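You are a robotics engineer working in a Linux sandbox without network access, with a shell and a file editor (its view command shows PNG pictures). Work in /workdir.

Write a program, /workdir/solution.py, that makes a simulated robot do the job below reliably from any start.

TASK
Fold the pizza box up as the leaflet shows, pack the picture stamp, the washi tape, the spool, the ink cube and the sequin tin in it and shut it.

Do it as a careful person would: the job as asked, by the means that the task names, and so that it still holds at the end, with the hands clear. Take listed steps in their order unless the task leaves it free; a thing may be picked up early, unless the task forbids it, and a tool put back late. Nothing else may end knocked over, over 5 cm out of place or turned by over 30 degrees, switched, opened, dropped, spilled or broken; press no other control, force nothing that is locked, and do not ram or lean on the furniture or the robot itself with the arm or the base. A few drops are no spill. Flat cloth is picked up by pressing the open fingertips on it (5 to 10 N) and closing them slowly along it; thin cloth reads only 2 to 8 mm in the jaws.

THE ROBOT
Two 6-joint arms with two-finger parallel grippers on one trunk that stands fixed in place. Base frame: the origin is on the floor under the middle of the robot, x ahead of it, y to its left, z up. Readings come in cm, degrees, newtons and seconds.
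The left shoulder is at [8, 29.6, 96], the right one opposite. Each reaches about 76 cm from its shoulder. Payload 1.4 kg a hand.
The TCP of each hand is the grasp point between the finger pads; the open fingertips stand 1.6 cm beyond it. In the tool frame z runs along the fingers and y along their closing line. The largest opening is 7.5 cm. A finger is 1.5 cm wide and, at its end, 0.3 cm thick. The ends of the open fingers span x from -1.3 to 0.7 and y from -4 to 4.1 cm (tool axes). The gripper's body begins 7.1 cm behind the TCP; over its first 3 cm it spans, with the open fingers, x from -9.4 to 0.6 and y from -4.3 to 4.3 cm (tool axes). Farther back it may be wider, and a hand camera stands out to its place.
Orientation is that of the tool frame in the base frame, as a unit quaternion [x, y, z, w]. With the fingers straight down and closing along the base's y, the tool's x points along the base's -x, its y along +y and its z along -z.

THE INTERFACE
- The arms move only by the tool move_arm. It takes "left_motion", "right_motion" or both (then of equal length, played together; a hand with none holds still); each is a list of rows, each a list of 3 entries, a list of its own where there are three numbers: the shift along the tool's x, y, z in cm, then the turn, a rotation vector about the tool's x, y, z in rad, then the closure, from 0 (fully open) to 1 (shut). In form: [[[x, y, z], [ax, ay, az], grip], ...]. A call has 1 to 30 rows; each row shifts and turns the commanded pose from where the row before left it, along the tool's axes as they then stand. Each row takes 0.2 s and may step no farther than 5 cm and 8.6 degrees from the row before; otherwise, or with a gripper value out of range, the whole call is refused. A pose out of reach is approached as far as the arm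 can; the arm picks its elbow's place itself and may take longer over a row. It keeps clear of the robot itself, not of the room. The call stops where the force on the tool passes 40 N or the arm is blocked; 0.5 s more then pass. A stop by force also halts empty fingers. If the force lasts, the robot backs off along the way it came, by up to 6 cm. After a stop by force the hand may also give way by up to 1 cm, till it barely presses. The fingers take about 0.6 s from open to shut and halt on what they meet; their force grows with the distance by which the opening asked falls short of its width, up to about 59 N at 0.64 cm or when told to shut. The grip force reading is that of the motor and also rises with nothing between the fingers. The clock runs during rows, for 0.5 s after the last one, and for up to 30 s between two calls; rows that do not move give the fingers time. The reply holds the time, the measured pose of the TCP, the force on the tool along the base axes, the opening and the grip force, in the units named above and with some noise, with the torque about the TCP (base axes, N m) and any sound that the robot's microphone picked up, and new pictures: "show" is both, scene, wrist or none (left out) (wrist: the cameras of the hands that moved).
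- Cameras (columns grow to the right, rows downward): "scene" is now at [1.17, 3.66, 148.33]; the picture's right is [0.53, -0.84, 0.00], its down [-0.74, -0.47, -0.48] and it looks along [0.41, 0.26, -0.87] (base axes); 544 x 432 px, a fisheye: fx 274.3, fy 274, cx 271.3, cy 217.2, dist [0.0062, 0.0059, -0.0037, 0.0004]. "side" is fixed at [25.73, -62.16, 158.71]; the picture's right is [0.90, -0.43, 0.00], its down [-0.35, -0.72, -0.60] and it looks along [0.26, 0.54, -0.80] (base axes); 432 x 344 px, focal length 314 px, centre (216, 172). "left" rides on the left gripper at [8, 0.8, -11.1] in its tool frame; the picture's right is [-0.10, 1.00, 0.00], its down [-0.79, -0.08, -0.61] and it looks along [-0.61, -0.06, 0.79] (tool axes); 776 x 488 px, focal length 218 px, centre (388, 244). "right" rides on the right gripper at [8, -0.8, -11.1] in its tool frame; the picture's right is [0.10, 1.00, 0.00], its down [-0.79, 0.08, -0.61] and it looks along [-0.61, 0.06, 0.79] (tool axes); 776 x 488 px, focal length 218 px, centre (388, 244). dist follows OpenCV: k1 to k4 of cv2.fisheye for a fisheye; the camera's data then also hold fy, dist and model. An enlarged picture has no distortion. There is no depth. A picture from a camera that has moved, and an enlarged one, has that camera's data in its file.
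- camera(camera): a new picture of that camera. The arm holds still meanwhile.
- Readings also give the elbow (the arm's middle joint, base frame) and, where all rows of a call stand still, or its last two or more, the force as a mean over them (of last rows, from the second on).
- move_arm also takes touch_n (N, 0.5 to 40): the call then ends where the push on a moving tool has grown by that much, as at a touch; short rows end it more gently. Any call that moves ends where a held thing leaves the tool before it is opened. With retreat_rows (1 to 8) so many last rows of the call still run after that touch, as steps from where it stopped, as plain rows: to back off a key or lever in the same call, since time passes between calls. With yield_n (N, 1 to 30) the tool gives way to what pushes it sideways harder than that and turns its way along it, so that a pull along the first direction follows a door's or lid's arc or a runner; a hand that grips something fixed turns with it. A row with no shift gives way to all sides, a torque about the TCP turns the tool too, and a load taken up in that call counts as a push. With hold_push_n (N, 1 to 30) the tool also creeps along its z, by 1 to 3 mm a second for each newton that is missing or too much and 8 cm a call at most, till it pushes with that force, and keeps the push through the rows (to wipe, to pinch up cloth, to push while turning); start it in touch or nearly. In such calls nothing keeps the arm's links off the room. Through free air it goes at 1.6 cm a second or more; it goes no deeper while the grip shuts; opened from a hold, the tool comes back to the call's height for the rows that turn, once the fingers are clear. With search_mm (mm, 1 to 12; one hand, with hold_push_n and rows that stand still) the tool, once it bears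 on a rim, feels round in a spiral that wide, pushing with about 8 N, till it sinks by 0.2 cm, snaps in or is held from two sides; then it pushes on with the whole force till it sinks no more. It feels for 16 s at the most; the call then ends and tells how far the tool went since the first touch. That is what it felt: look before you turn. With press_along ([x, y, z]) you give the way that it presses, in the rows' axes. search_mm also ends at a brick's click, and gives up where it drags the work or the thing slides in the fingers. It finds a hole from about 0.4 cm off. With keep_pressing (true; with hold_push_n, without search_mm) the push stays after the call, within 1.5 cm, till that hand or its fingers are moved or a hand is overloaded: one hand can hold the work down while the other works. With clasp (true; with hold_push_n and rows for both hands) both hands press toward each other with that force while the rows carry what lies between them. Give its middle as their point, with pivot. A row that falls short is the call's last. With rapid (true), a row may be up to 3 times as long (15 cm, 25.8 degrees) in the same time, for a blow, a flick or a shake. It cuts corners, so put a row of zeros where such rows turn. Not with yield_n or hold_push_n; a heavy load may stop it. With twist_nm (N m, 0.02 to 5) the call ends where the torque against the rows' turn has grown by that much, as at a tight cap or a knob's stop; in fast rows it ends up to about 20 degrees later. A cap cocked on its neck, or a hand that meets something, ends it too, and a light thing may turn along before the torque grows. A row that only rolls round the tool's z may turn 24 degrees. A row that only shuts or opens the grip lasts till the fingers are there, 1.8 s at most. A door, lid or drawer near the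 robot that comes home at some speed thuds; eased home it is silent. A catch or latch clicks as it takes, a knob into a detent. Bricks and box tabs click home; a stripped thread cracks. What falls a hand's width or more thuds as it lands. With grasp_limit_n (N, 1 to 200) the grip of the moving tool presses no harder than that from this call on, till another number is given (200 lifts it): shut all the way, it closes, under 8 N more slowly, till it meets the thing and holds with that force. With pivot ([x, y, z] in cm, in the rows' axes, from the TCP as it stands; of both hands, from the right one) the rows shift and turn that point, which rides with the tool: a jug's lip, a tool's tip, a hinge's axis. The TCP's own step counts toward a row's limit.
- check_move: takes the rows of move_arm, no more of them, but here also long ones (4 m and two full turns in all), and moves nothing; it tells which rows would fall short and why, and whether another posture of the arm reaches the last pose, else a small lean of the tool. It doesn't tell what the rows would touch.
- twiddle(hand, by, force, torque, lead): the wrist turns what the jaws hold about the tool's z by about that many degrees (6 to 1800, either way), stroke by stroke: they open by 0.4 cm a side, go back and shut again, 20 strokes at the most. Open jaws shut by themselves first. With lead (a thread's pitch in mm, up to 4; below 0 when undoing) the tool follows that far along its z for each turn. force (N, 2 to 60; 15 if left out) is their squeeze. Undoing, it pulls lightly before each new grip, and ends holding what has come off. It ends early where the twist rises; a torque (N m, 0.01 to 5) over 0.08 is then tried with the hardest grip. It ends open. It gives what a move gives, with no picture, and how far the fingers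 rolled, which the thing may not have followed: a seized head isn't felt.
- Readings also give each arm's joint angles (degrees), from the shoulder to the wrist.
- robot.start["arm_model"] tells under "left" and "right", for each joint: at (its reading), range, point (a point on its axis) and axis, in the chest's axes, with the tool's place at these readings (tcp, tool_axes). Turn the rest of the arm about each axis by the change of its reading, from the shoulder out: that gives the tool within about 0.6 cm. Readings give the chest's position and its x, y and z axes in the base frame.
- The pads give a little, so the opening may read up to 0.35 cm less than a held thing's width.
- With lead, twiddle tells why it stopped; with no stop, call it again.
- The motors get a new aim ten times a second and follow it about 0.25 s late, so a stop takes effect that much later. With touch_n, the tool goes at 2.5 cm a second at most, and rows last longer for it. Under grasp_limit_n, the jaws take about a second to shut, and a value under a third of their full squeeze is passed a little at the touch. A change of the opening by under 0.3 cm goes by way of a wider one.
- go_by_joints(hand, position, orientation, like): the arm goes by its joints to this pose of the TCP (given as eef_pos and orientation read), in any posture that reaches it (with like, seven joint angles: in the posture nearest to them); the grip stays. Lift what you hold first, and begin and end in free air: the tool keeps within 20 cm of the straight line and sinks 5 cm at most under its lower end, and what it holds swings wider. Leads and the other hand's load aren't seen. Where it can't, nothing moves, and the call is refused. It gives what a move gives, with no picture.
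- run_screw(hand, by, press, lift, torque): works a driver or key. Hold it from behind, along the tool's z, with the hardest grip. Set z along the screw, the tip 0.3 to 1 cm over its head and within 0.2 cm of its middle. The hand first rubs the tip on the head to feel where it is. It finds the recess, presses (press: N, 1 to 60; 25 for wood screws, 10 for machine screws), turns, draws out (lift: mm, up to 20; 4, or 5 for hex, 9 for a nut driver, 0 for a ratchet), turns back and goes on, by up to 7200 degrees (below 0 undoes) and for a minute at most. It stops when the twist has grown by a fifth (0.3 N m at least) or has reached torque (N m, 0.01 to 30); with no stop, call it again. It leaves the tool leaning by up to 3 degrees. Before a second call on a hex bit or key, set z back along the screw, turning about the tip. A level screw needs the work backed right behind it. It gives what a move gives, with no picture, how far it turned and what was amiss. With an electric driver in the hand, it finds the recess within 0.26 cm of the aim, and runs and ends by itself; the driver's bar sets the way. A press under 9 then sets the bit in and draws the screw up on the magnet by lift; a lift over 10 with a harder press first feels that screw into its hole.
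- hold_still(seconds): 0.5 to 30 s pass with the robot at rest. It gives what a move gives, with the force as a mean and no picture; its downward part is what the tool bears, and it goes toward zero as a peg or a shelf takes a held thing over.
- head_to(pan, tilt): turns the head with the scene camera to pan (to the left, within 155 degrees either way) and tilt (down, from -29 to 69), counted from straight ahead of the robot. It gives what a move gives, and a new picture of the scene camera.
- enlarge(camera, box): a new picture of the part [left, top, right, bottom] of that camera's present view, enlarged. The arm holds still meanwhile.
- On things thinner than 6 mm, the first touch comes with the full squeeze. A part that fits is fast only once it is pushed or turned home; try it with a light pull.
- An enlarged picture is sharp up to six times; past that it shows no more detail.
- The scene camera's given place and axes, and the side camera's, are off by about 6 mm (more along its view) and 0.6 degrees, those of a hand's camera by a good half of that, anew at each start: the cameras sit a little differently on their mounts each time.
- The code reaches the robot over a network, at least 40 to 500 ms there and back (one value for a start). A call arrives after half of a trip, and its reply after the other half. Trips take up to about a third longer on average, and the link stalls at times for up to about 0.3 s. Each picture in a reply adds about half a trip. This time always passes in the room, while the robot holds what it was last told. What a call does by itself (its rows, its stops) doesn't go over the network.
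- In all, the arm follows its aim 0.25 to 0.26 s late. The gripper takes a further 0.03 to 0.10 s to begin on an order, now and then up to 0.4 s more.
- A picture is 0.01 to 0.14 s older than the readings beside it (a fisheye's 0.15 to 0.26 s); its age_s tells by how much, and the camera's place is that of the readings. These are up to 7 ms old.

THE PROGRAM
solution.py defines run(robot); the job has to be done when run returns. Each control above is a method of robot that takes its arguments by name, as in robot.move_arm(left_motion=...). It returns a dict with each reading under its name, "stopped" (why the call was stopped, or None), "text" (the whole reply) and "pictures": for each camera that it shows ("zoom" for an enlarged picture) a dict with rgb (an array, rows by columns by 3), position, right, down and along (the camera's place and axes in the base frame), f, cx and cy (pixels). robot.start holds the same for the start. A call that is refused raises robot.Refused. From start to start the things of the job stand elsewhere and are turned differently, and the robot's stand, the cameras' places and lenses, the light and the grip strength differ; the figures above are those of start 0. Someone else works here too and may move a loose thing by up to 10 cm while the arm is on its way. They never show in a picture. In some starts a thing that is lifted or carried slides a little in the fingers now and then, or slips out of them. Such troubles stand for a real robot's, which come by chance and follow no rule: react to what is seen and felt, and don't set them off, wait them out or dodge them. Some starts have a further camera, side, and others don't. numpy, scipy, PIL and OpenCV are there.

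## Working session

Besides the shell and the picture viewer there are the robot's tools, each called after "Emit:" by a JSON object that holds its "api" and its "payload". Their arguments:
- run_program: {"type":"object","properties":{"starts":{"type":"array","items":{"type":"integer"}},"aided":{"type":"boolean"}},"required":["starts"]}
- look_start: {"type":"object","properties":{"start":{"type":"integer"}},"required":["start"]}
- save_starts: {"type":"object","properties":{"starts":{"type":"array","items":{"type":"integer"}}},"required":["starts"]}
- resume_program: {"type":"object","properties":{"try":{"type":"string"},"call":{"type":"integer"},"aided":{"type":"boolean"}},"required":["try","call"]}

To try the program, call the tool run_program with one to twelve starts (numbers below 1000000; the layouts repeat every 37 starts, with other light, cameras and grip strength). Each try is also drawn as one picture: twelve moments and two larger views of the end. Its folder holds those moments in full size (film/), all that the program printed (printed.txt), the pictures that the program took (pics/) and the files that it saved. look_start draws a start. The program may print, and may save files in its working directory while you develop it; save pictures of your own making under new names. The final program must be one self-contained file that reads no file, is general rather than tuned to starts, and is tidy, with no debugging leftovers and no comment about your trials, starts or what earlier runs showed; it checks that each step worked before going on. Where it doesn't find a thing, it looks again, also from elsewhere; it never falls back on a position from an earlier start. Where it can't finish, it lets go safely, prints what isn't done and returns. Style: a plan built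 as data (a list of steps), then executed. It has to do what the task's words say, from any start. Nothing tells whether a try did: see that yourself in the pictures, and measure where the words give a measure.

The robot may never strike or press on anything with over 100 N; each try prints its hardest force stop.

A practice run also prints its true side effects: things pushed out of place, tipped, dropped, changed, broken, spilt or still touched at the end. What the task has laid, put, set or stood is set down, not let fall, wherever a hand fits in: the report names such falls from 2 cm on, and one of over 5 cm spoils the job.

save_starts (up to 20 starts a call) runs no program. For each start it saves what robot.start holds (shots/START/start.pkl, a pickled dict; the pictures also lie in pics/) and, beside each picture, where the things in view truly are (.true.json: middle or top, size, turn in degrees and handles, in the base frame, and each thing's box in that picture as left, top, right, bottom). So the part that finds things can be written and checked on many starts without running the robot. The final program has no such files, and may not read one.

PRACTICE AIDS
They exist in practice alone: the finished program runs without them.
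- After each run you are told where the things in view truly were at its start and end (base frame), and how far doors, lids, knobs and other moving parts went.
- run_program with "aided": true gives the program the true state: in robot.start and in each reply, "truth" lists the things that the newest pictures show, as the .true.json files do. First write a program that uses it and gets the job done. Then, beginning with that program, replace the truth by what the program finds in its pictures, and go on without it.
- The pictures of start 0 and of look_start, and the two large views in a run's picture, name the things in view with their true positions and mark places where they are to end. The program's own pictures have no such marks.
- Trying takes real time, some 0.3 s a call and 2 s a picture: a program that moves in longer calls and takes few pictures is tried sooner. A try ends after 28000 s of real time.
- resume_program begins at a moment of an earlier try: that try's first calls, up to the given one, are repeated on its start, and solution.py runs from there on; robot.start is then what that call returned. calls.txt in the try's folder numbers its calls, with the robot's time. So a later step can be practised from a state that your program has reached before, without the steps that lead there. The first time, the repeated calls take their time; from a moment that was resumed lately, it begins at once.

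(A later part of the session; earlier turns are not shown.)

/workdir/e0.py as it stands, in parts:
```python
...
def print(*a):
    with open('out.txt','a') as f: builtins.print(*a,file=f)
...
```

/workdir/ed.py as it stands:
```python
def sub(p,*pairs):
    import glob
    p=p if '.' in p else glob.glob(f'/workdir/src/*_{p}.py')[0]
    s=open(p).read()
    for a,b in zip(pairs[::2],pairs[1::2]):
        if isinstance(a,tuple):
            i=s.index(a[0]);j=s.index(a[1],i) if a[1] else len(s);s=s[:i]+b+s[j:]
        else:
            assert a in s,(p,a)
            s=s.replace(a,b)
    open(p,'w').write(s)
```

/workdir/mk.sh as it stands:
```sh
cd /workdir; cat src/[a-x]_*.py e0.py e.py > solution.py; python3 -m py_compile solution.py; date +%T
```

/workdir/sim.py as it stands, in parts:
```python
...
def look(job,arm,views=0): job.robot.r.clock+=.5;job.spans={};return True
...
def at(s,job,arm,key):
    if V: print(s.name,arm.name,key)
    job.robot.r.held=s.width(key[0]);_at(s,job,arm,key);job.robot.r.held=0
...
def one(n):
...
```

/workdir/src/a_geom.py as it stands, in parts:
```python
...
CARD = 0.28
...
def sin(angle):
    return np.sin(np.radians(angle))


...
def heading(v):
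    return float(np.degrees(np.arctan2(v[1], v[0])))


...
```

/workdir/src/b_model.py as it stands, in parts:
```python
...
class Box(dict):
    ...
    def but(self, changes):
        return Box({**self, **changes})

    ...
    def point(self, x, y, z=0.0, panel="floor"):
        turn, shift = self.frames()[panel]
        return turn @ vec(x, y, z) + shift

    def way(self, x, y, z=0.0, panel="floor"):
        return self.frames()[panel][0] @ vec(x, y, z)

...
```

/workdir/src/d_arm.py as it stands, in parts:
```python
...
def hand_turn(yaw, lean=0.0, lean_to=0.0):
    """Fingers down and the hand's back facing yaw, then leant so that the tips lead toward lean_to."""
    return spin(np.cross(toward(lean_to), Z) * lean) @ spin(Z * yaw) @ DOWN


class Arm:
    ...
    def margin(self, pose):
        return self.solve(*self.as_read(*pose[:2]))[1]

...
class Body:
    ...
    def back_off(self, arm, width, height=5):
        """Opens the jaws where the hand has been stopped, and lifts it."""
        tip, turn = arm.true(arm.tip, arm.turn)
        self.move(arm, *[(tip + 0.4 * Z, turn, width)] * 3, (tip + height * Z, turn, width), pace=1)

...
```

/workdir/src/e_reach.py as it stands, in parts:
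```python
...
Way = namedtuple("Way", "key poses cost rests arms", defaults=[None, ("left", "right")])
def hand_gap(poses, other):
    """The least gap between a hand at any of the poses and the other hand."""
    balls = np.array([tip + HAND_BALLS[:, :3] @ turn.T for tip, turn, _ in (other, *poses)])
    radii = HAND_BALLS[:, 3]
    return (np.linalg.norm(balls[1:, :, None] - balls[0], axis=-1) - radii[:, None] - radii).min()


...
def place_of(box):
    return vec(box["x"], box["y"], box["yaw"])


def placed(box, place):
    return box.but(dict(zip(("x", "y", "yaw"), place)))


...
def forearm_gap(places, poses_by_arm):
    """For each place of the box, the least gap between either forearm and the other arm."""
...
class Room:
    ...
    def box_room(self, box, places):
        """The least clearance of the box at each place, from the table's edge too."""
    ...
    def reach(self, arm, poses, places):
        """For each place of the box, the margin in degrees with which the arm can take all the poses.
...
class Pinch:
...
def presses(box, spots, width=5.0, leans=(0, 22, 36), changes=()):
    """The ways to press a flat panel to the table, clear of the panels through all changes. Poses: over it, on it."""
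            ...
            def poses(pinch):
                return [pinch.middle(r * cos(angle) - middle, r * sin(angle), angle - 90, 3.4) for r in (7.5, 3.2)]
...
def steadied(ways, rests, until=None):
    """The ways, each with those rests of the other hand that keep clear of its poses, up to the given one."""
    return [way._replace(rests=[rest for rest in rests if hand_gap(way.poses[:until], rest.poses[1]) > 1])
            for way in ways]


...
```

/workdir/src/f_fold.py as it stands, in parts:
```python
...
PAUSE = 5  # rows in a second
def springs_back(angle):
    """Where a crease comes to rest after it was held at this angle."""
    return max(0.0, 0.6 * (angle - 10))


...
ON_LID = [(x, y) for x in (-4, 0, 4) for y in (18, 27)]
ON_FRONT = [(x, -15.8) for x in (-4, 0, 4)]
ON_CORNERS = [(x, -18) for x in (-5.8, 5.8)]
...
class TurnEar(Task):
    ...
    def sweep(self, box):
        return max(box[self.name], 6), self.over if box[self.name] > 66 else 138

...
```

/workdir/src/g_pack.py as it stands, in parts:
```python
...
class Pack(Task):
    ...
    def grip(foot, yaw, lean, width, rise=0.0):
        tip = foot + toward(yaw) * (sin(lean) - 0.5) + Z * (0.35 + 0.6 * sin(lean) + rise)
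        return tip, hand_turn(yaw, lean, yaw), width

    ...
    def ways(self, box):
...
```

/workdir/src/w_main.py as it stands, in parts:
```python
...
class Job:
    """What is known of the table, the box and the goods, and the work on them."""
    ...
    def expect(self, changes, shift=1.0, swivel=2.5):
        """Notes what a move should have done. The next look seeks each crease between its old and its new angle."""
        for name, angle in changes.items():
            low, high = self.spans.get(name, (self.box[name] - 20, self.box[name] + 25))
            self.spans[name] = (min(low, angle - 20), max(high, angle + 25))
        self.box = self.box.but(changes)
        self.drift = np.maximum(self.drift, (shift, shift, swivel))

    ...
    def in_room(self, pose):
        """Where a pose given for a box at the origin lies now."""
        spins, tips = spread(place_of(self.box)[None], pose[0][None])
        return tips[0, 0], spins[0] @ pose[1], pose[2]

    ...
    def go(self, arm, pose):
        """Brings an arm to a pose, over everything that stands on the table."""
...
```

```bash
cd /workdir && cat > sd2.py <<'E'
import sys
from sim import *
_r=Job.ready
def ready(job,tasks,later):
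    try: return _r(job,tasks,later)
    except Trouble:
        room,arms=job.room,job.body.arms;o=placed(job.box,(0,0,0));here=place_of(job.box);room.slack=0
        print({k:round(v) for k,v in job.box.items() if v})
        moves=np.array(list(product(range(-22,23,2),range(-36,37,1),range(-110,111,5))),float)
        P=here+moves[room.box_room(o,here+moves)>1.5]
        dev.steadied=lambda ways,rests,until=None:[w._replace(rests=rests) for w in ways]
        for w in tasks[0].ways(o):
            m=room.reach(arms[1],w.poses,P);out=[]
            for r in w.rests:
                b=np.minimum(m,room.reach(arms[0],r.poses,P))
                if b.max()>3:
                    g=forearm_gap(P[b>3],{arms[1]:w.poses,arms[0]:r.poses[1:2]})
                    out.append((round(hand_gap(w.poses,r.poses[1]),1),r.key,b.max().round(),P[b.argmax()].round(),g.max().round(1),[round(hand_gap([p],r.poses[1])) for p in w.poses]))
            print(w.key,m.max())
            for x in sorted(out,key=lambda x:-x[0])[:5]: print('  ',*x)
        raise
Job.ready=ready
one(int(sys.argv[1]))
E
python3 sd2.py 35 | tail -16 | cut -c1-300; cat t15.py
```

```text
shift right ('press', 0, 0, 90, 0) [  33.  -31. -172.] [  36.  -31. -172.]
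shift right ('left side', -3, -1, 0, 0) [  36.  -31. -172.] [  40.  -26. -192.]
done: stand the sides up
done: crease the sides
{'x': 40, 'y': -26, 'yaw': -192, 'right side': 88, 'right back ear': 92, 'left side': 88, 'left back ear': 92}
0 27.216925698976183
   -1.0 ('press', -5.8, -18, 60, 34) 8.0 [  34.  -29. -182.] 3.0 [3, 2, -1, -1, 3, 7]
   -1.9 ('press', -5.8, -18, 90, 34) 8.0 [  34.  -31. -187.] 2.5 [2, 1, -2, -2, 3, 6]
   -3.5 ('press', -5.8, -18, 120, 34) 8.0 [  34.  -31. -192.] 1.1 [-1, -2, -4, -2, 2, 6]
   -4.4 ('press', -4, -15.8, 90, 36) 4.0 [  34.  -31. -192.] 0.7 [-1, -1, -4, -4, 1, 4]
   -5.2 ('press', 5.8, -18, 90, 43) 11.0 [  36.  -28. -172.] 3.6 [-2, -5, -5, 0, 3, 2]
1 -45.552565619739084
stopped, as the right front ear cannot be reached; not done: turn the ears in, raise the front wall, roll the inner wall into its slots, stand the wings up, stand the flap up, pack the goods, raise the back wall, shut the lid, press the tabs home
35 cpu 23 clock 389 bad 0 
from dev import *
import re,sys
from collections import Counter
C=Counter()
st=pickle.load(open('shots/9/start.pkl','rb'));A=[Arm(a,st) for a in('left','right')]
def cloud():
    P=[(x,y,z) for x in np.linspace(-9.4,.6,6) for y in np.linspace(-4.3,4.3,5) for z in(-8.7,-11.7)]
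    M=[(-4.45+3*cos(a),3*sin(a),z) for a in range(0,360,45) for z in(-14,-17,-20,-24)]
    K=[(x,y,z) for x in(4,7,10) for y in(-3,0,3) for z in(-12,-15.5)]
    return np.array(P+M+K)
CL=cloud()
for R in sorted(glob.glob('runs/09[1-9]_*')+glob.glob('runs/1*')):
    try: L=pickle.load(open(f'{R}/log.pkl','rb'));D=pickle.load(open(f'{R}/data.pkl','rb'))
    except Exception: continue
    for i,(r,c) in enumerate(L):
        if r['stopped']:
            k=re.findall(r'\) \((.*?)\)',r['stopped']);C[tuple(k)]+=1
            if k:
                d=[d for d in D if d['call']<=i][-1]
                for a in A: a.read(r);a.error=d['both'][a.name]
                P=[(*a.true(a.tip,a.turn),a.width) for a in A]
                c=[p[0]+CL@p[1].T for p in P];g=np.linalg.norm(c[0][:,None]-c[1],axis=-1);u,v=np.unravel_index(g.argmin(),g.shape)
                print(R[5:],i,k,round(hand_gap(P[:1],P[1]),1),g.min().round(1),CL[u].round(),CL[v].round(),[a.width for a in A])
print(C)
```

```bash
cd /workdir && python3 t15.py | cut -c1-150; cat > p.py <<'E'
from ed import sub
sub('fold',('    def grip(self, box, flip, angle','FRONT_PARTS ='),'''    def grip(self, box, key, angle, rise=0.0, width=0.0):
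        flip, lean = key
        turned = box.but({self.name: angle, self.side: 90})
        radius, z = (4.7, 3.0) if box[self.name] > 66 else (4.3 if flip else 2.6, 2.4)
        x, y = np.sign(self.at[0]) * (8.15 + z + rise), self.at[1] + self.out[1] * (radius + 1.5 * sin(lean))
        yaw = heading(turned.way(*self.out, self.name)) + 180 * flip
        return turned.point(x, y, CARD / 2, self.name), hand_turn(yaw, lean, yaw), width

    def astride(self, box, key, rise):
        """The open hand at the ear as it stands, turned for the start of the sweep."""
        return self.grip(box, key, box[self.name], rise)[0], self.grip(box, key, self.sweep(box)[0])[1], 4.4

    def ways(self, box):
        angles = np.linspace(*self.sweep(box), 7)
        ways = [Way(key, [self.astride(box, key, 5), *(self.grip(box, key, angle) for angle in angles)], cost)
                for key, cost in (((0, 0), 0), ((1, 0), 2), ((0, 14), 6))]
        swept = [{self.name: angle} for angle in angles]
        return steadied(ways, presses(box, ON_LID + ON_FRONT, changes=swept) + presses(box, ON_CORNERS, 2, (34, 43), swept))

    def attempt(self, job, arm, key):
        box, move = job.box, job.body.move
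        start, over = self.sweep(box)
        rest = springs_back(over)
        angles = [*np.arange(start, over, 8), *[over] * 4 * PAUSE, *np.linspace(over, rest, 9)]
        if (move(arm, self.astride(box, key, 5), self.astride(box, key, 0), self.grip(box, key, start, 0, 4),
                 self.grip(box, key, start), pace=1.5, grasp_limit_n=200)
                and move(arm, *(self.grip(box, key, angle) for angle in angles), swing=8.4)):
            move(arm, *(self.grip(box, key, rest, *how) for how in ((0, 0), (0, 2.5), (5, 2.5))))
        else:
            job.body.back_off(arm, 3.5)
        job.expect({self.name: rest})


''')
E
python3 p.py; python3 sim.py 35 34
```

```text
093_start10 253 ['hand on the other arm'] -0.7 1.9 [ -9.   0. -12.] [-9.  4. -9.] [2.01, 4.3]
096_start20 328 ['hand on the other arm'] -0.1 1.7 [-9. -2. -9.] [-9.  4. -9.] [2.07, 4.28]
096_start20 340 ['hand on the other arm'] -0.5 1.5 [ -9.  -2. -12.] [-9.  4. -9.] [2.06, 4.38]
096_start20 341 ['hand on the other arm'] -1.2 0.5 [ -9.  -4. -12.] [-9.  4. -9.] [2.04, 0.0]
096_start6 264 ['hand on the other arm'] -0.1 1.6 [-9. -2. -9.] [-9.  4. -9.] [1.98, 4.33]
096_start9 323 ['hand on the other arm'] -0.1 1.5 [-9. -2. -9.] [-9.  4. -9.] [2.06, 4.42]
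Counter({(): 107, ('hand on the other arm',): 6})
34 cpu 19 clock 466 bad 0 rc||rc  the left front ear cannot be reached; 
35 cpu 22 clock 443 bad 0 rprc||rc  the right front ear cannot be reached;
```

```bash
cd /workdir && sed -i 's/((0, 14), 6))\]/((0, 14), 4), ((0, 26), 8))]/' src/f_fold.py; (python3 sd2.py 34 | tail -22 | cut -c1-200 > o1.txt &  python3 sd2.py 35 | tail -22 | cut -c1-200 > o2.txt; wait); grep -v done: o1.txt o2.txt -h
```

```text
shift right ('left side', 0, -1, 0, 0) [  37.  -29. -170.] [  39.  -28. -195.]
{'x': 39, 'y': -28, 'yaw': -195, 'right side': 88, 'right front ear': 88, 'right back ear': 92, 'left side': 88, 'left back ear': 92}
(0, 0) -48.394382847401516
(1, 0) 32.41239505062384
   -0.0 ('press', 5.8, -18, 150, 43) 14.0 [  35.  -32. -190.] 11.1 [8, 6, 2, 0, 0, 4, 8, 9]
   -1.0 ('press', 5.8, -18, 120, 43) 14.0 [  35.  -29. -180.] 10.7 [7, 5, 1, -1, 1, 5, 8, 8]
   -1.1 ('press', 5.8, -18, 180, 43) 13.0 [  37.  -32. -195.] 9.6 [8, 7, 3, 0, -1, 2, 7, 8]
   -1.7 ('press', 5.8, -18, 150, 34) 17.0 [  37.  -32. -185.] 8.8 [7, 5, 0, -2, -1, 2, 6, 7]
   -2.1 ('press', 5.8, -18, 180, 34) 13.0 [  37.  -32. -195.] 7.7 [7, 5, 1, -2, -2, 2, 5, 6]
(0, 14) -50.50235588696597
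(0, 26) -52.31769839946594
34 cpu 21 clock 443 bad 0 
shift right ('press', 0, 0, 90, 0) [  33.  -31. -172.] [  36.  -31. -172.]
shift right ('left side', -3, -1, 0, 0) [  36.  -31. -172.] [  40.  -26. -192.]
shift right ('right side', 0, -1, 0, 0) [  40.  -26. -192.] [  40.  -26. -187.]
{'x': 40, 'y': -26, 'yaw': -187, 'right side': 88, 'right front ear': 88, 'right back ear': 92, 'left side': 88, 'left back ear': 92}
(0, 0) -48.149598087037134
(1, 0) 33.15201318062935
   -0.0 ('press', 5.8, -18, 150, 43) 14.0 [  34.  -31. -192.] 11.3 [8, 6, 2, 0, 0, 4, 8, 9]
   -1.0 ('press', 5.8, -18, 120, 43) 14.0 [  32.  -31. -187.] 10.7 [7, 5, 1, -1, 1, 5, 8, 8]
   -1.1 ('press', 5.8, -18, 180, 43) 14.0 [  38.  -31. -192.] 9.7 [8, 7, 3, 0, -1, 2, 7, 8]
   -1.7 ('press', 5.8, -18, 150, 34) 18.0 [  38.  -31. -187.] 8.8 [7, 5, 0, -2, -1, 2, 6, 7]
   -2.1 ('press', 5.8, -18, 90, 43) 14.0 [  32.  -31. -177.] 8.6 [4, 3, -1, -2, 1, 5, 7, 7]
(0, 14) -50.372265049514226
(0, 26) -52.294277258063744
35 cpu 25 clock 472 bad 0 
```

```bash
cd /workdir && cat > p.py <<'E'
from ed import sub
sub('fold','''for angle in angles)], cost)
                for key, cost in (((0, 0), 0), ((1, 0), 2), ((0, 14), 4), ((0, 26), 8))]''','''for angle in angles)],
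                    2 * key[0] + 0.35 * abs(key[1])) for key in ((0, 0), (0, 14), (0, 26), (1, 0), (1, -12))]''',
'(radius + 1.5 * sin(lean))','min(4.9, radius + 2 * abs(sin(lean)))')
E
python3 p.py; (python3 sd2.py 34 | tail -32 | cut -c1-200 > o1.txt &  python3 sd2.py 35 | tail -32 | cut -c1-200 > o2.txt; wait); grep -v done: o1.txt o2.txt -h
```

```text
shift right ('left side', 0, -1, 0, 0) [  37.  -29. -170.] [  39.  -28. -195.]
shift right ('left side', 0, 1, 0, 0) [  39.  -28. -195.] [  36.  -28. -190.]
shift right ('left side', 0, 1, 0, 0) [  36.  -28. -190.] [  34.  -31. -180.]
shift right ('left side', 0, 1, 0, 0) [  34.  -31. -180.] [  38.  -20. -180.]
   margin left -44.0 [ 24. -13.  89.] [ 66.  46.  60.  71. 104.  78.]
   margin left -44.0 [ 24. -13.  89.] [ 66.  46.  60.  71. 104.  78.]
ink cube right (270, 18)
spool right (90, 18)
washi tape right (90, 18)
sequin tin left (90, 18)
picture stamp left (90, 32)
shift right ('front', 0, -1, 0, 0) [  32.  -20. -168.] [  42.  -17. -178.]
34 cpu 49 clock 1433 bad 2 
shift right ('press', 0, 0, 90, 0) [  33.  -31. -172.] [  36.  -31. -172.]
shift right ('left side', -3, -1, 0, 0) [  36.  -31. -172.] [  40.  -26. -192.]
shift right ('left side', 0, 1, 0, 0) [  40.  -26. -192.] [  37.  -26. -187.]
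shift right ('left side', 0, 1, 0, 0) [  37.  -26. -187.] [  35.  -28. -182.]
shift right ('left side', 0, 1, 0, 0) [  35.  -28. -182.] [  38.  -20. -182.]
   margin left -42.0 [ 25. -13.  89.] [ 66.  47.  58.  72. 104.  76.]
   margin left -42.0 [ 25. -13.  89.] [ 66.  47.  58.  72. 104.  76.]
ink cube right (270, 18)
spool right (270, 18)
washi tape right (90, 18)
sequin tin left (90, 18)
picture stamp left (90, 32)
shift right ('front', 0, -1, 0, 0) [  32.  -20. -170.] [  42.  -17. -180.]
35 cpu 54 clock 1438 bad 2 
```

```bash
cd /workdir && cat > p.py <<'E'
from ed import sub
sub('fold','''        job.go(arm, job.in_room(next((again for again in ways if again.key == way.key), way).poses[0]))
        job.look(arm)
''','''        pose = job.in_room(next((again for again in ways if again.key == way.key), way).poses[0])
        if arm.margin(pose) > -12:
            job.go(arm, pose)
            job.look(arm)
        else:
            job.look(arm, views=(0, 45, -45))
''')
E
python3 p.py; sh mk.sh; python3 sim.py 8 14; (python3 sim.py > sim_all.txt 2>&1 &)
```

```text
02:11:44
14 cpu 46 clock 1362 bad 0 ||lc|||||||||
8 cpu 51 clock 1391 bad 0 ||lc|||rc||rc||||
```

Emit:
{"api": "run_program", "payload": {"starts": [5,9,10,16,17,19,23,34,35,14,15,18], "aided": true}}

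```text
start 5: the program ran to its end; ended at 1933 s after 869 calls; force stops 0; side effects: none; picture: runs/098_start5/film.png
truly, at the start (base frame, cm): pizza box middle [55.2, -31.3, 74.1], turned 144.0 degrees; picture stamp middle [58.1, 21.3, 75.9], turned 61.0 degrees; pizza box inside top [55.1, -31.5, 74.3], turned 144.0 degrees; washi tape middle [50.4, 26.4, 75.7], turned 55.0 degrees; spool middle [58.4, 29.9, 76.3], turned 55.0 degrees; ink cube middle [66.4, 24.6, 75.8], turned 46.0 degrees; sequin tin middle [65.7, 16.1, 75.9], turned 55.0 degrees; pizza box right side middle [46.5, -25.1, 74.1], turned to 0.0 degrees (shut 90.0, open 0.0); pizza box right back ear middle [40.0, -34.2, 74.1], turned to 0.0 degrees (shut 90.0, open 0.0); pizza box right front ear middle [53.1, -16.0, 74.1], turned to -0.0 degrees (shut 90.0, open 0.0); pizza box right lid wing middle [34.4, -43.8, 74.1], turned to 0.0 degrees (shut 90.0, open 0.0); pizza box back wall middle [48.7, -40.5, 74.1], turned to -0.0 degrees (shut 90.0, open 0.0); pizza box front wall middle [61.8, -22.2, 74.1], turned to -0.0 degrees (shut 90.0, open 0.0); pizza box wall top middle [63.5, -19.9, 74.1], turned to -0.0 degrees (shut 90.0, open 0.0); pizza box inner wall middle [65.2, -17.6, 74.1], turned to 0.0 degrees (shut 90.0, open 0.0); pizza box lid middle [42.4, -49.1, 74.1], turned to -0.0 degrees (shut 90.0, open 0.0)
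truly, at the end (base frame, cm): pizza box middle [51.0, 5.6, 74.1], turned 166.0 degrees; picture stamp middle [47.3, 5.2, 75.4], turned -106.0 degrees; pizza box inside top [50.9, 5.5, 74.3], turned 166.0 degrees; washi tape middle [52.0, 1.1, 75.2], turned -16.0 degrees; spool middle [53.7, 6.0, 75.8], turned 17.0 degrees; ink cube middle [54.8, 10.8, 75.3], turned 165.0 degrees; sequin tin middle [48.8, 10.6, 75.4], turned -32.0 degrees; pizza box right front ear middle [48.0, 15.0, 76.7], turned to 89.6 degrees (shut 90.0, open 0.0); pizza box wall top middle [53.0, 13.7, 79.3], turned to 83.1 degrees (shut 90.0, open 0.0); pizza box lid flap middle [52.8, 12.9, 78.5], turned to 89.5 degrees (shut 90.0, open 0.0); goods board middle [60.1, 24.2, 74.4], turned 55.0 degrees; pizza box front wall middle [53.1, 14.0, 76.7], turned to 89.5 degrees (shut 90.0, open 0.0); pizza box inner wall middle [53.0, 13.4, 76.8], turned to 97.3 degrees (shut 90.0, open 0.0); pizza box right lid wing middle [43.5, 7.3, 78.0], turned to 90.3 degrees (shut 90.0, open 0.0); pizza box right side middle [43.1, 7.7, 76.7], turned to 89.5 degrees (shut 90.0, open 0.0); pizza box left front ear middle [58.1, 12.4, 76.8], turned to 89.6 degrees (shut 90.0, open 0.0)
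truly, parts that move: pizza box right side turns from 90 (shut) to 0 (open) degrees: 0 at the start, 0 to 148.2 on the way, 89.5 at the end; pizza box right back ear turns from 90 (shut) to 0 (open) degrees: 0 at the start, -27.8 to 162.8 on the way, 89.5 at the end; pizza box right front ear turns from 90 (shut) to 0 (open) degrees: -0 at the start, -27.8 to 155.4 on the way, 89.6 at the end; pizza box right lid wing turns from 90 (shut) to 0 (open) degrees: 0 at the start, 0 to 160.3 on the way, 90.3 at the end; pizza box back wall turns from 90 (shut) to 0 (open) degrees: -0 at the start, -1.1 to 90.6 on the way, 87.2 at the end; pizza box front wall turns from 90 (shut) to 0 (open) degrees: -0 at the start, -6.7 to 90.5 on the way, 89.5 at the end; pizza box wall top turns from 90 (shut) to 0 (open) degrees: -0 at the start, -0.1 to 97 on the way, 83.1 at the end; pizza box inner wall turns from 90 (shut) to 0 (open) degrees: 0 at the start, -0.3 to 110 on the way, 97.3 at the end

start 9: the program ran to its end; ended at 2533 s after 1158 calls; force stops 2, the hardest at 40 N; side effects: swap board was pushed out of place; picture: runs/098_start9/film.png
truly, at the start (base frame, cm): pizza box middle [45.2, -19.1, 74.1], turned 172.0 degrees; picture stamp middle [51.9, 18.2, 75.9], turned 163.0 degrees; pizza box inside top [45.2, -19.2, 74.3], turned 172.0 degrees; washi tape middle [48.5, 9.7, 75.7], turned 157.0 degrees; spool middle [43.5, 16.8, 76.3], turned 157.0 degrees; ink cube middle [47.1, 25.7, 75.8], turned 148.0 degrees; sequin tin middle [55.6, 26.7, 75.9], turned 157.0 degrees; pizza box right front ear middle [36.2, -6.4, 74.1], turned to -0.0 degrees (shut 90.0, open 0.0); pizza box right side middle [34.6, -17.5, 74.1], turned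 to -0.0 degrees (shut 90.0, open 0.0); pizza box front wall middle [46.8, -7.9, 74.1], turned to -0.0 degrees (shut 90.0, open 0.0); pizza box wall top middle [47.2, -5.1, 74.1], turned to -0.0 degrees (shut 90.0, open 0.0); pizza box inner wall middle [47.6, -2.3, 74.1], turned to -0.0 degrees (shut 90.0, open 0.0); pizza box right back ear middle [33.0, -28.6, 74.1], turned to 0.0 degrees (shut 90.0, open 0.0); pizza box back wall middle [43.6, -30.2, 74.1], turned to -0.0 degrees (shut 90.0, open 0.0); pizza box left front ear middle [57.4, -9.5, 74.1], turned to -0.0 degrees (shut 90.0, open 0.0); pizza box left side middle [55.8, -20.6, 74.1], turned to -0.0 degrees (shut 90.0, open 0.0)
truly, at the end (base frame, cm): pizza box middle [44.4, -3.9, 74.1], turned -156.0 degrees; picture stamp middle [43.0, -8.2, 75.4], turned 114.0 degrees; pizza box inside top [44.4, -4.0, 74.3], turned -156.0 degrees; washi tape middle [48.6, -6.5, 75.2], turned 120.0 degrees; spool middle [50.3, -2.6, 75.8], turned -90.0 degrees; ink cube middle [48.4, 2.3, 75.3], turned 114.0 degrees; sequin tin middle [40.2, -1.9, 75.4], turned 124.0 degrees; pizza box right lid wing middle [41.3, -15.8, 86.5], turned to 89.8 degrees (shut 90.0, open 0.0); pizza box lid flap middle [48.3, -12.6, 95.6], turned to 51.5 degrees (shut 90.0, open 0.0); goods board middle [51.2, 26.6, 74.4], turned 161.0 degrees; pizza box lid middle [49.2, -14.4, 86.2], turned to 42.6 degrees (shut 90.0, open 0.0); pizza box right back ear middle [43.0, -13.4, 76.6], turned to 94.0 degrees (shut 90.0, open 0.0); pizza box back wall middle [48.6, -13.3, 76.1], turned to 49.8 degrees (shut 90.0, open 0.0); pizza box right side middle [37.0, -7.2, 76.7], turned to 91.5 degrees (shut 90.0, open 0.0); pizza box left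 lid wing middle [55.3, -9.5, 86.5], turned to 92.7 degrees (shut 90.0, open 0.0); pizza box wall top middle [40.9, 3.7, 79.3], turned to 76.3 degrees (shut 90.0, open 0.0)
truly, parts that move: pizza box right front ear turns from 90 (shut) to 0 (open) degrees: -0 at the start, -27.8 to 155.8 on the way, 89.6 at the end; pizza box right side turns from 90 (shut) to 0 (open) degrees: -0 at the start, -0 to 148.2 on the way, 91.5 at the end; pizza box front wall turns from 90 (shut) to 0 (open) degrees: -0 at the start, -7.8 to 90.5 on the way, 89.6 at the end; pizza box wall top turns from 90 (shut) to 0 (open) degrees: -0 at the start, -0.2 to 83.6 on the way, 76.3 at the end; pizza box inner wall turns from 90 (shut) to 0 (open) degrees: -0 at the start, -0.1 to 126.9 on the way, 102.7 at the end; pizza box right back ear turns from 90 (shut) to 0 (open) degrees: 0 at the start, -27.8 to 161.9 on the way, 94 at the end; pizza box back wall turns from 90 (shut) to 0 (open) degrees: -0 at the start, -4.6 to 90.6 on the way, 49.8 at the end; pizza box left front ear turns from 90 (shut) to 0 (open) degrees: -0 at the start, -37.4 to 153.1 on the way, 89.6 at the end

start 10: the program ran to its end; ended at 1560 s after 792 calls; force stops 1, the hardest at 40 N; side effects: none; picture: runs/098_start10/film.png
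truly, at the start (base frame, cm): pizza box middle [50.9, -28.9, 74.1], turned 172.0 degrees; picture stamp middle [54.2, 4.0, 75.9], turned 106.0 degrees; pizza box inside top [50.8, -29.1, 74.3], turned 172.0 degrees; washi tape middle [45.2, 2.1, 75.7], turned 100.0 degrees; spool middle [48.4, 10.2, 76.3], turned 100.0 degrees; ink cube middle [57.8, 12.1, 75.8], turned 91.0 degrees; sequin tin middle [63.3, 5.6, 75.9], turned 100.0 degrees; goods board middle [53.6, 7.3, 74.4], turned 100.0 degrees; pizza box right front ear middle [41.8, -16.3, 74.1], turned to -0.0 degrees (shut 90.0, open 0.0); pizza box right side middle [40.3, -27.5, 74.1], turned to -0.0 degrees (shut 90.0, open 0.0); pizza box front wall middle [52.4, -17.8, 74.1], turned to -0.0 degrees (shut 90.0, open 0.0); pizza box wall top middle [52.8, -15.0, 74.1], turned to -0.0 degrees (shut 90.0, open 0.0); pizza box inner wall middle [53.2, -12.1, 74.1], turned to -0.0 degrees (shut 90.0, open 0.0); pizza box right back ear middle [38.7, -38.5, 74.1], turned to 0.0 degrees (shut 90.0, open 0.0); pizza box back wall middle [49.3, -40.1, 74.1], turned to -0.0 degrees (shut 90.0, open 0.0); pizza box left front ear middle [63.0, -19.3, 74.1], turned to -0.0 degrees (shut 90.0, open 0.0)
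truly, at the end (base frame, cm): pizza box middle [43.7, -14.1, 74.1], turned -164.0 degrees; picture stamp middle [53.9, 4.8, 75.9], turned 104.0 degrees; pizza box inside top [43.7, -14.3, 74.3], turned -164.0 degrees; washi tape middle [46.8, -15.7, 75.2], turned -24.0 degrees; spool middle [45.9, -11.3, 75.8], turned 60.0 degrees; ink cube middle [43.5, -7.9, 75.3], turned 15.0 degrees; sequin tin middle [47.8, -7.3, 75.4], turned 49.0 degrees; pizza box right lid wing middle [42.2, -37.7, 76.1], turned to 86.7 degrees (shut 90.0, open 0.0); pizza box right back ear middle [40.8, -23.5, 76.7], turned to 91.8 degrees (shut 90.0, open 0.0); pizza box lid flap middle [52.2, -44.0, 76.0], turned to 61.1 degrees (shut 90.0, open 0.0); pizza box lid middle [49.7, -35.2, 74.2], turned to -0.0 degrees (shut 90.0, open 0.0); pizza box back wall middle [46.8, -24.9, 74.2], turned to 0.0 degrees (shut 90.0, open 0.0); pizza box right side middle [35.8, -16.3, 76.7], turned to 89.8 degrees (shut 90.0, open 0.0); pizza box left lid wing middle [56.9, -33.5, 76.1], turned to 98.7 degrees (shut 90.0, open 0.0); pizza box left back ear middle [51.1, -20.6, 76.8], turned to 91.1 degrees (shut 90.0, open 0.0); pizza box right front ear middle [36.4, -7.5, 76.7], turned to 89.6 degrees (shut 90.0, open 0.0)
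truly, parts that move: pizza box right front ear turns from 90 (shut) to 0 (open) degrees: -0 at the start, -32.8 to 155.7 on the way, 89.6 at the end; pizza box right side turns from 90 (shut) to 0 (open) degrees: -0 at the start, -0 to 149.6 on the way, 89.8 at the end; pizza box front wall turns from 90 (shut) to 0 (open) degrees: -0 at the start, -2.8 to 90.5 on the way, 89.5 at the end; pizza box wall top turns from 90 (shut) to 0 (open) degrees: -0 at the start, -0.1 to 96.5 on the way, 83.7 at the end; pizza box inner wall turns from 90 (shut) to 0 (open) degrees: -0 at the start, -0.3 to 108.8 on the way, 95.4 at the end; pizza box right back ear turns from 90 (shut) to 0 (open) degrees: 0 at the start, -33.3 to 162.4 on the way, 91.8 at the end; pizza box back wall turns from 90 (shut) to 0 (open) degrees: -0 at the start, -1.7 to 0.7 on the way, 0 at the end; pizza box left front ear turns from 90 (shut) to 0 (open) degrees: -0 at the start, -29.5 to 157.2 on the way, 89.6 at the end

start 16: the program ran to its end; ended at 669 s after 330 calls; force stops 0; side effects: none; picture: runs/098_start16/film.png
truly, at the start (base frame, cm): pizza box middle [46.9, -21.1, 74.1], turned 171.0 degrees; picture stamp middle [63.7, 13.4, 75.9], turned 170.0 degrees; pizza box inside top [46.9, -21.3, 74.3], turned 171.0 degrees; washi tape middle [61.4, 4.5, 75.7], turned 164.0 degrees; spool middle [55.6, 11.0, 76.3], turned 164.0 degrees; ink cube middle [58.0, 20.3, 75.8], turned 155.0 degrees; sequin tin middle [66.3, 22.3, 75.9], turned 164.0 degrees; pizza box right front ear middle [38.2, -8.3, 74.1], turned to -0.0 degrees (shut 90.0, open 0.0); pizza box right side middle [36.3, -19.4, 74.1], turned to -0.0 degrees (shut 90.0, open 0.0);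 pizza box front wall middle [48.7, -10.1, 74.1], turned to -0.0 degrees (shut 90.0, open 0.0); pizza box wall top middle [49.2, -7.2, 74.1], turned to -0.0 degrees (shut 90.0, open 0.0); pizza box inner wall middle [49.7, -4.4, 74.1], turned to -0.0 degrees (shut 90.0, open 0.0); pizza box right back ear middle [34.5, -30.4, 74.1], turned to 0.0 degrees (shut 90.0, open 0.0); pizza box back wall middle [45.0, -32.2, 74.1], turned to -0.0 degrees (shut 90.0, open 0.0); pizza box left front ear middle [59.3, -11.8, 74.1], turned to -0.0 degrees (shut 90.0, open 0.0); pizza box left side middle [57.5, -22.9, 74.1], turned to -0.0 degrees (shut 90.0, open 0.0)
truly, at the end (base frame, cm): pizza box middle [47.4, -21.6, 74.1], turned 171.0 degrees; picture stamp middle [63.7, 13.4, 75.9], turned 170.0 degrees; pizza box inside top [47.3, -21.8, 74.3], turned 171.0 degrees; washi tape middle [61.4, 4.5, 75.7], turned 164.0 degrees; spool middle [55.6, 11.0, 76.3], turned 164.0 degrees; ink cube middle [58.0, 20.3, 75.8], turned 155.0 degrees; sequin tin middle [66.3, 22.3, 75.9], turned 164.0 degrees; pizza box right lid wing middle [34.4, -42.1, 74.2], turned to 0.1 degrees (shut 90.0, open 0.0); pizza box right back ear middle [35.6, -31.1, 75.7], turned to 0.1 degrees (shut 90.0, open 0.0); pizza box lid middle [44.0, -43.3, 74.2], turned to -0.1 degrees (shut 90.0, open 0.0); pizza box lid flap middle [42.4, -53.4, 74.2], turned to 0.0 degrees (shut 90.0, open 0.0); pizza box back wall middle [45.6, -32.7, 74.2], turned to 0.1 degrees (shut 90.0, open 0.0); pizza box right side middle [37.3, -20.1, 75.7], turned to 36.8 degrees (shut 90.0, open 0.0); pizza box left back ear middle [54.8, -34.1, 76.4], turned to 0.0 degrees (shut 90.0, open 0.0); pizza box left lid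 wing middle [53.5, -45.1, 74.2], turned to 0.1 degrees (shut 90.0, open 0.0); pizza box left side middle [56.6, -23.1, 76.4], turned to 63.3 degrees (shut 90.0, open 0.0)
truly, parts that move: pizza box right front ear turns from 90 (shut) to 0 (open) degrees: -0 at the start, -0 to 0.2 on the way, 0.1 at the end; pizza box right side turns from 90 (shut) to 0 (open) degrees: -0 at the start, -0 to 66.5 on the way, 36.8 at the end; pizza box front wall turns from 90 (shut) to 0 (open) degrees: -0 at the start, -0 to 0.7 on the way, 0.6 at the end; pizza box wall top turns from 90 (shut) to 0 (open) degrees: -0 at the start, -0.1 to -0 on the way, -0.1 at the end; pizza box inner wall turns from 90 (shut) to 0 (open) degrees: -0 at the start, -0.1 to -0 on the way, -0.1 at the end; pizza box right back ear turns from 90 (shut) to 0 (open) degrees: 0 at the start, 0 to 0.2 on the way, 0.1 at the end; pizza box back wall turns from 90 (shut) to 0 (open) degrees: -0 at the start, -0 to 0.3 on the way, 0.1 at the end; pizza box left front ear turns from 90 (shut) to 0 (open) degrees: -0 at the start, -0 to -0 on the way, -0 at the end

start 17: the program ran to its end; ended at 454 s after 260 calls; force stops 1, the hardest at 40 N; side effects: none; picture: runs/098_start17/film.png
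truly, at the start (base frame, cm): pizza box middle [53.1, -22.4, 74.1], turned 177.0 degrees; picture stamp middle [53.8, 19.3, 75.9], turned -154.0 degrees; pizza box inside top [53.1, -22.6, 74.3], turned 177.0 degrees; washi tape middle [57.1, 10.7, 75.7], turned -160.0 degrees; spool middle [48.6, 12.5, 76.3], turned -160.0 degrees; ink cube middle [45.2, 21.5, 75.8], turned -169.0 degrees; sequin tin middle [50.7, 28.0, 75.9], turned -160.0 degrees; pizza box right front ear middle [43.0, -10.7, 74.1], turned to -0.0 degrees (shut 90.0, open 0.0); pizza box right side middle [42.4, -21.9, 74.1], turned to -0.0 degrees (shut 90.0, open 0.0); pizza box wall top middle [53.8, -8.3, 74.1], turned to -0.0 degrees (shut 90.0, open 0.0); pizza box inner wall middle [53.9, -5.5, 74.1], turned to -0.0 degrees (shut 90.0, open 0.0); pizza box front wall middle [53.6, -11.2, 74.1], turned to -0.0 degrees (shut 90.0, open 0.0); pizza box right back ear middle [42.0, -33.1, 74.1], turned to 0.0 degrees (shut 90.0, open 0.0); goods board middle [50.6, 18.2, 74.4], turned -160.0 degrees; pizza box back wall middle [52.6, -33.6, 74.1], turned to -0.0 degrees (shut 90.0, open 0.0); pizza box left front ear middle [64.3, -11.7, 74.1], turned to -0.0 degrees (shut 90.0, open 0.0)
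truly, at the end (base frame, cm): pizza box middle [46.8, -19.8, 74.1], turned 179.0 degrees; picture stamp middle [53.8, 19.3, 75.9], turned -154.0 degrees; pizza box inside top [46.8, -19.9, 74.3], turned 179.0 degrees; washi tape middle [57.1, 10.7, 75.7], turned -160.0 degrees; spool middle [48.6, 12.5, 76.3], turned -160.0 degrees; ink cube middle [45.2, 21.5, 75.8], turned -169.0 degrees; sequin tin middle [50.7, 28.0, 75.9], turned -160.0 degrees; pizza box right lid wing middle [36.9, -41.9, 74.2], turned to 0.1 degrees (shut 90.0, open 0.0); pizza box right back ear middle [36.2, -30.8, 75.1], turned to 0.3 degrees (shut 90.0, open 0.0); pizza box lid middle [46.6, -41.7, 74.2], turned to -0.0 degrees (shut 90.0, open 0.0); pizza box lid flap middle [46.4, -51.9, 74.1], turned to 0.0 degrees (shut 90.0, open 0.0); pizza box back wall middle [46.7, -31.0, 74.2], turned to 0.0 degrees (shut 90.0, open 0.0); pizza box right side middle [36.3, -19.6, 75.1], turned to 21.0 degrees (shut 90.0, open 0.0); pizza box left lid wing middle [56.2, -42.1, 74.2], turned to 0.1 degrees (shut 90.0, open 0.0); pizza box left back ear middle [57.4, -31.1, 74.2], turned to 0.3 degrees (shut 90.0, open 0.0); goods board middle [50.6, 18.2, 74.4], turned -160.0 degrees
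truly, parts that move: pizza box right front ear turns from 90 (shut) to 0 (open) degrees: -0 at the start, -0 to 0.6 on the way, 0.3 at the end; pizza box right side turns from 90 (shut) to 0 (open) degrees: -0 at the start, -3 to 46.9 on the way, 21 at the end; pizza box wall top turns from 90 (shut) to 0 (open) degrees: -0 at the start, -0.1 to -0 on the way, -0.1 at the end; pizza box inner wall turns from 90 (shut) to 0 (open) degrees: -0 at the start, -0.1 to -0 on the way, -0.1 at the end; pizza box front wall turns from 90 (shut) to 0 (open) degrees: -0 at the start, -0 to 0.6 on the way, 0.3 at the end; pizza box right back ear turns from 90 (shut) to 0 (open) degrees: 0 at the start, 0 to 0.4 on the way, 0.3 at the end; pizza box back wall turns from 90 (shut) to 0 (open) degrees: -0 at the start, -0.6 to 0.2 on the way, 0 at the end; pizza box left front ear turns from 90 (shut) to 0 (open) degrees: -0 at the start, -0 to 0.3 on the way, 0.2 at the end

start 19: the program ran to its end; ended at 1715 s after 827 calls; force stops 2, the hardest at 44 N; side effects: none; picture: runs/098_start19/film.png
truly, at the start (base frame, cm): pizza box middle [44.1, -30.7, 74.1], turned -13.0 degrees; picture stamp middle [55.0, 14.4, 75.9], turned 101.0 degrees; pizza box inside top [44.2, -30.5, 74.3], turned -13.0 degrees; washi tape middle [45.9, 13.4, 75.7], turned 95.0 degrees; spool middle [49.8, 21.1, 76.3], turned 95.0 degrees; ink cube middle [59.4, 22.2, 75.8], turned 86.0 degrees; sequin tin middle [64.2, 15.2, 75.9], turned 95.0 degrees; pizza box left back ear middle [36.1, -17.4, 74.1], turned to 0.0 degrees (shut 90.0, open 0.0); pizza box left lid wing middle [39.5, -6.8, 74.1], turned to 0.0 degrees (shut 90.0, open 0.0); pizza box left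 side middle [33.7, -28.3, 74.1], turned to -0.0 degrees (shut 90.0, open 0.0); pizza box back wall middle [46.6, -19.7, 74.1], turned to -0.0 degrees (shut 90.0, open 0.0); pizza box lid middle [48.9, -9.3, 74.1], turned to 0.0 degrees (shut 90.0, open 0.0); pizza box lid flap middle [51.1, 0.7, 74.1], turned to 0.0 degrees (shut 90.0, open 0.0); pizza box left front ear middle [31.2, -39.3, 74.1], turned to -0.0 degrees (shut 90.0, open 0.0); pizza box right lid wing middle [58.4, -11.0, 74.1], turned to 0.0 degrees (shut 90.0, open 0.0); pizza box right back ear middle [57.0, -22.1, 74.1], turned to 0.0 degrees (shut 90.0, open 0.0)
truly, at the end (base frame, cm): pizza box middle [47.8, -11.9, 74.1], turned 19.0 degrees; picture stamp middle [50.1, -8.5, 75.4], turned 108.0 degrees; pizza box inside top [47.7, -11.7, 74.3], turned 19.0 degrees; washi tape middle [44.1, -10.2, 75.2], turned 13.0 degrees; spool middle [45.7, -14.0, 75.8], turned 36.0 degrees; ink cube middle [47.0, -17.9, 75.3], turned 21.0 degrees; sequin tin middle [52.1, -14.9, 75.4], turned 37.0 degrees; pizza box left front ear middle [45.5, -21.5, 76.7], turned to 89.6 degrees (shut 90.0, open 0.0); pizza box wall top middle [50.5, -19.8, 79.3], turned to 87.4 degrees (shut 90.0, open 0.0); pizza box left side middle [40.0, -14.5, 76.7], turned to 89.2 degrees (shut 90.0, open 0.0); pizza box front wall middle [50.6, -20.1, 76.7], turned to 89.4 degrees (shut 90.0, open 0.0); pizza box inner wall middle [50.3, -19.4, 76.8], turned to 91.8 degrees (shut 90.0, open 0.0); pizza box left lid wing middle [37.5, -6.0, 86.3], turned to 85.0 degrees (shut 90.0, open 0.0); pizza box right front ear middle [55.4, -18.1, 76.7], turned to 89.6 degrees (shut 90.0, open 0.0); pizza box lid flap middle [45.2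, -4.4, 95.0], turned to 60.9 degrees (shut 90.0, open 0.0); goods board middle [54.7, 18.4, 74.4], turned 93.0 degrees
truly, parts that move: pizza box left back ear turns from 90 (shut) to 0 (open) degrees: 0 at the start, -36.2 to 162.9 on the way, 89.1 at the end; pizza box left lid wing turns from 90 (shut) to 0 (open) degrees: 0 at the start, 0 to 148 on the way, 85 at the end; pizza box left side turns from 90 (shut) to 0 (open) degrees: -0 at the start, -0 to 150.3 on the way, 89.2 at the end; pizza box back wall turns from 90 (shut) to 0 (open) degrees: -0 at the start, -0.8 to 90.6 on the way, 46.3 at the end; pizza box lid turns from 90 (shut) to 0 (open) degrees: 0 at the start, -1.3 to 78.3 on the way, 46.6 at the end; pizza box lid flap turns from 90 (shut) to 0 (open) degrees: 0 at the start, 0 to 105.3 on the way, 60.9 at the end; pizza box left front ear turns from 90 (shut) to 0 (open) degrees: -0 at the start, -35.7 to 155.9 on the way, 89.6 at the end; pizza box right lid wing turns from 90 (shut) to 0 (open) degrees: 0 at the start, 0 to 160.4 on the way, 85 at the end

start 23: the program ran to its end; ended at 1559 s after 718 calls; force stops 0; side effects: none; picture: runs/098_start23/film.png
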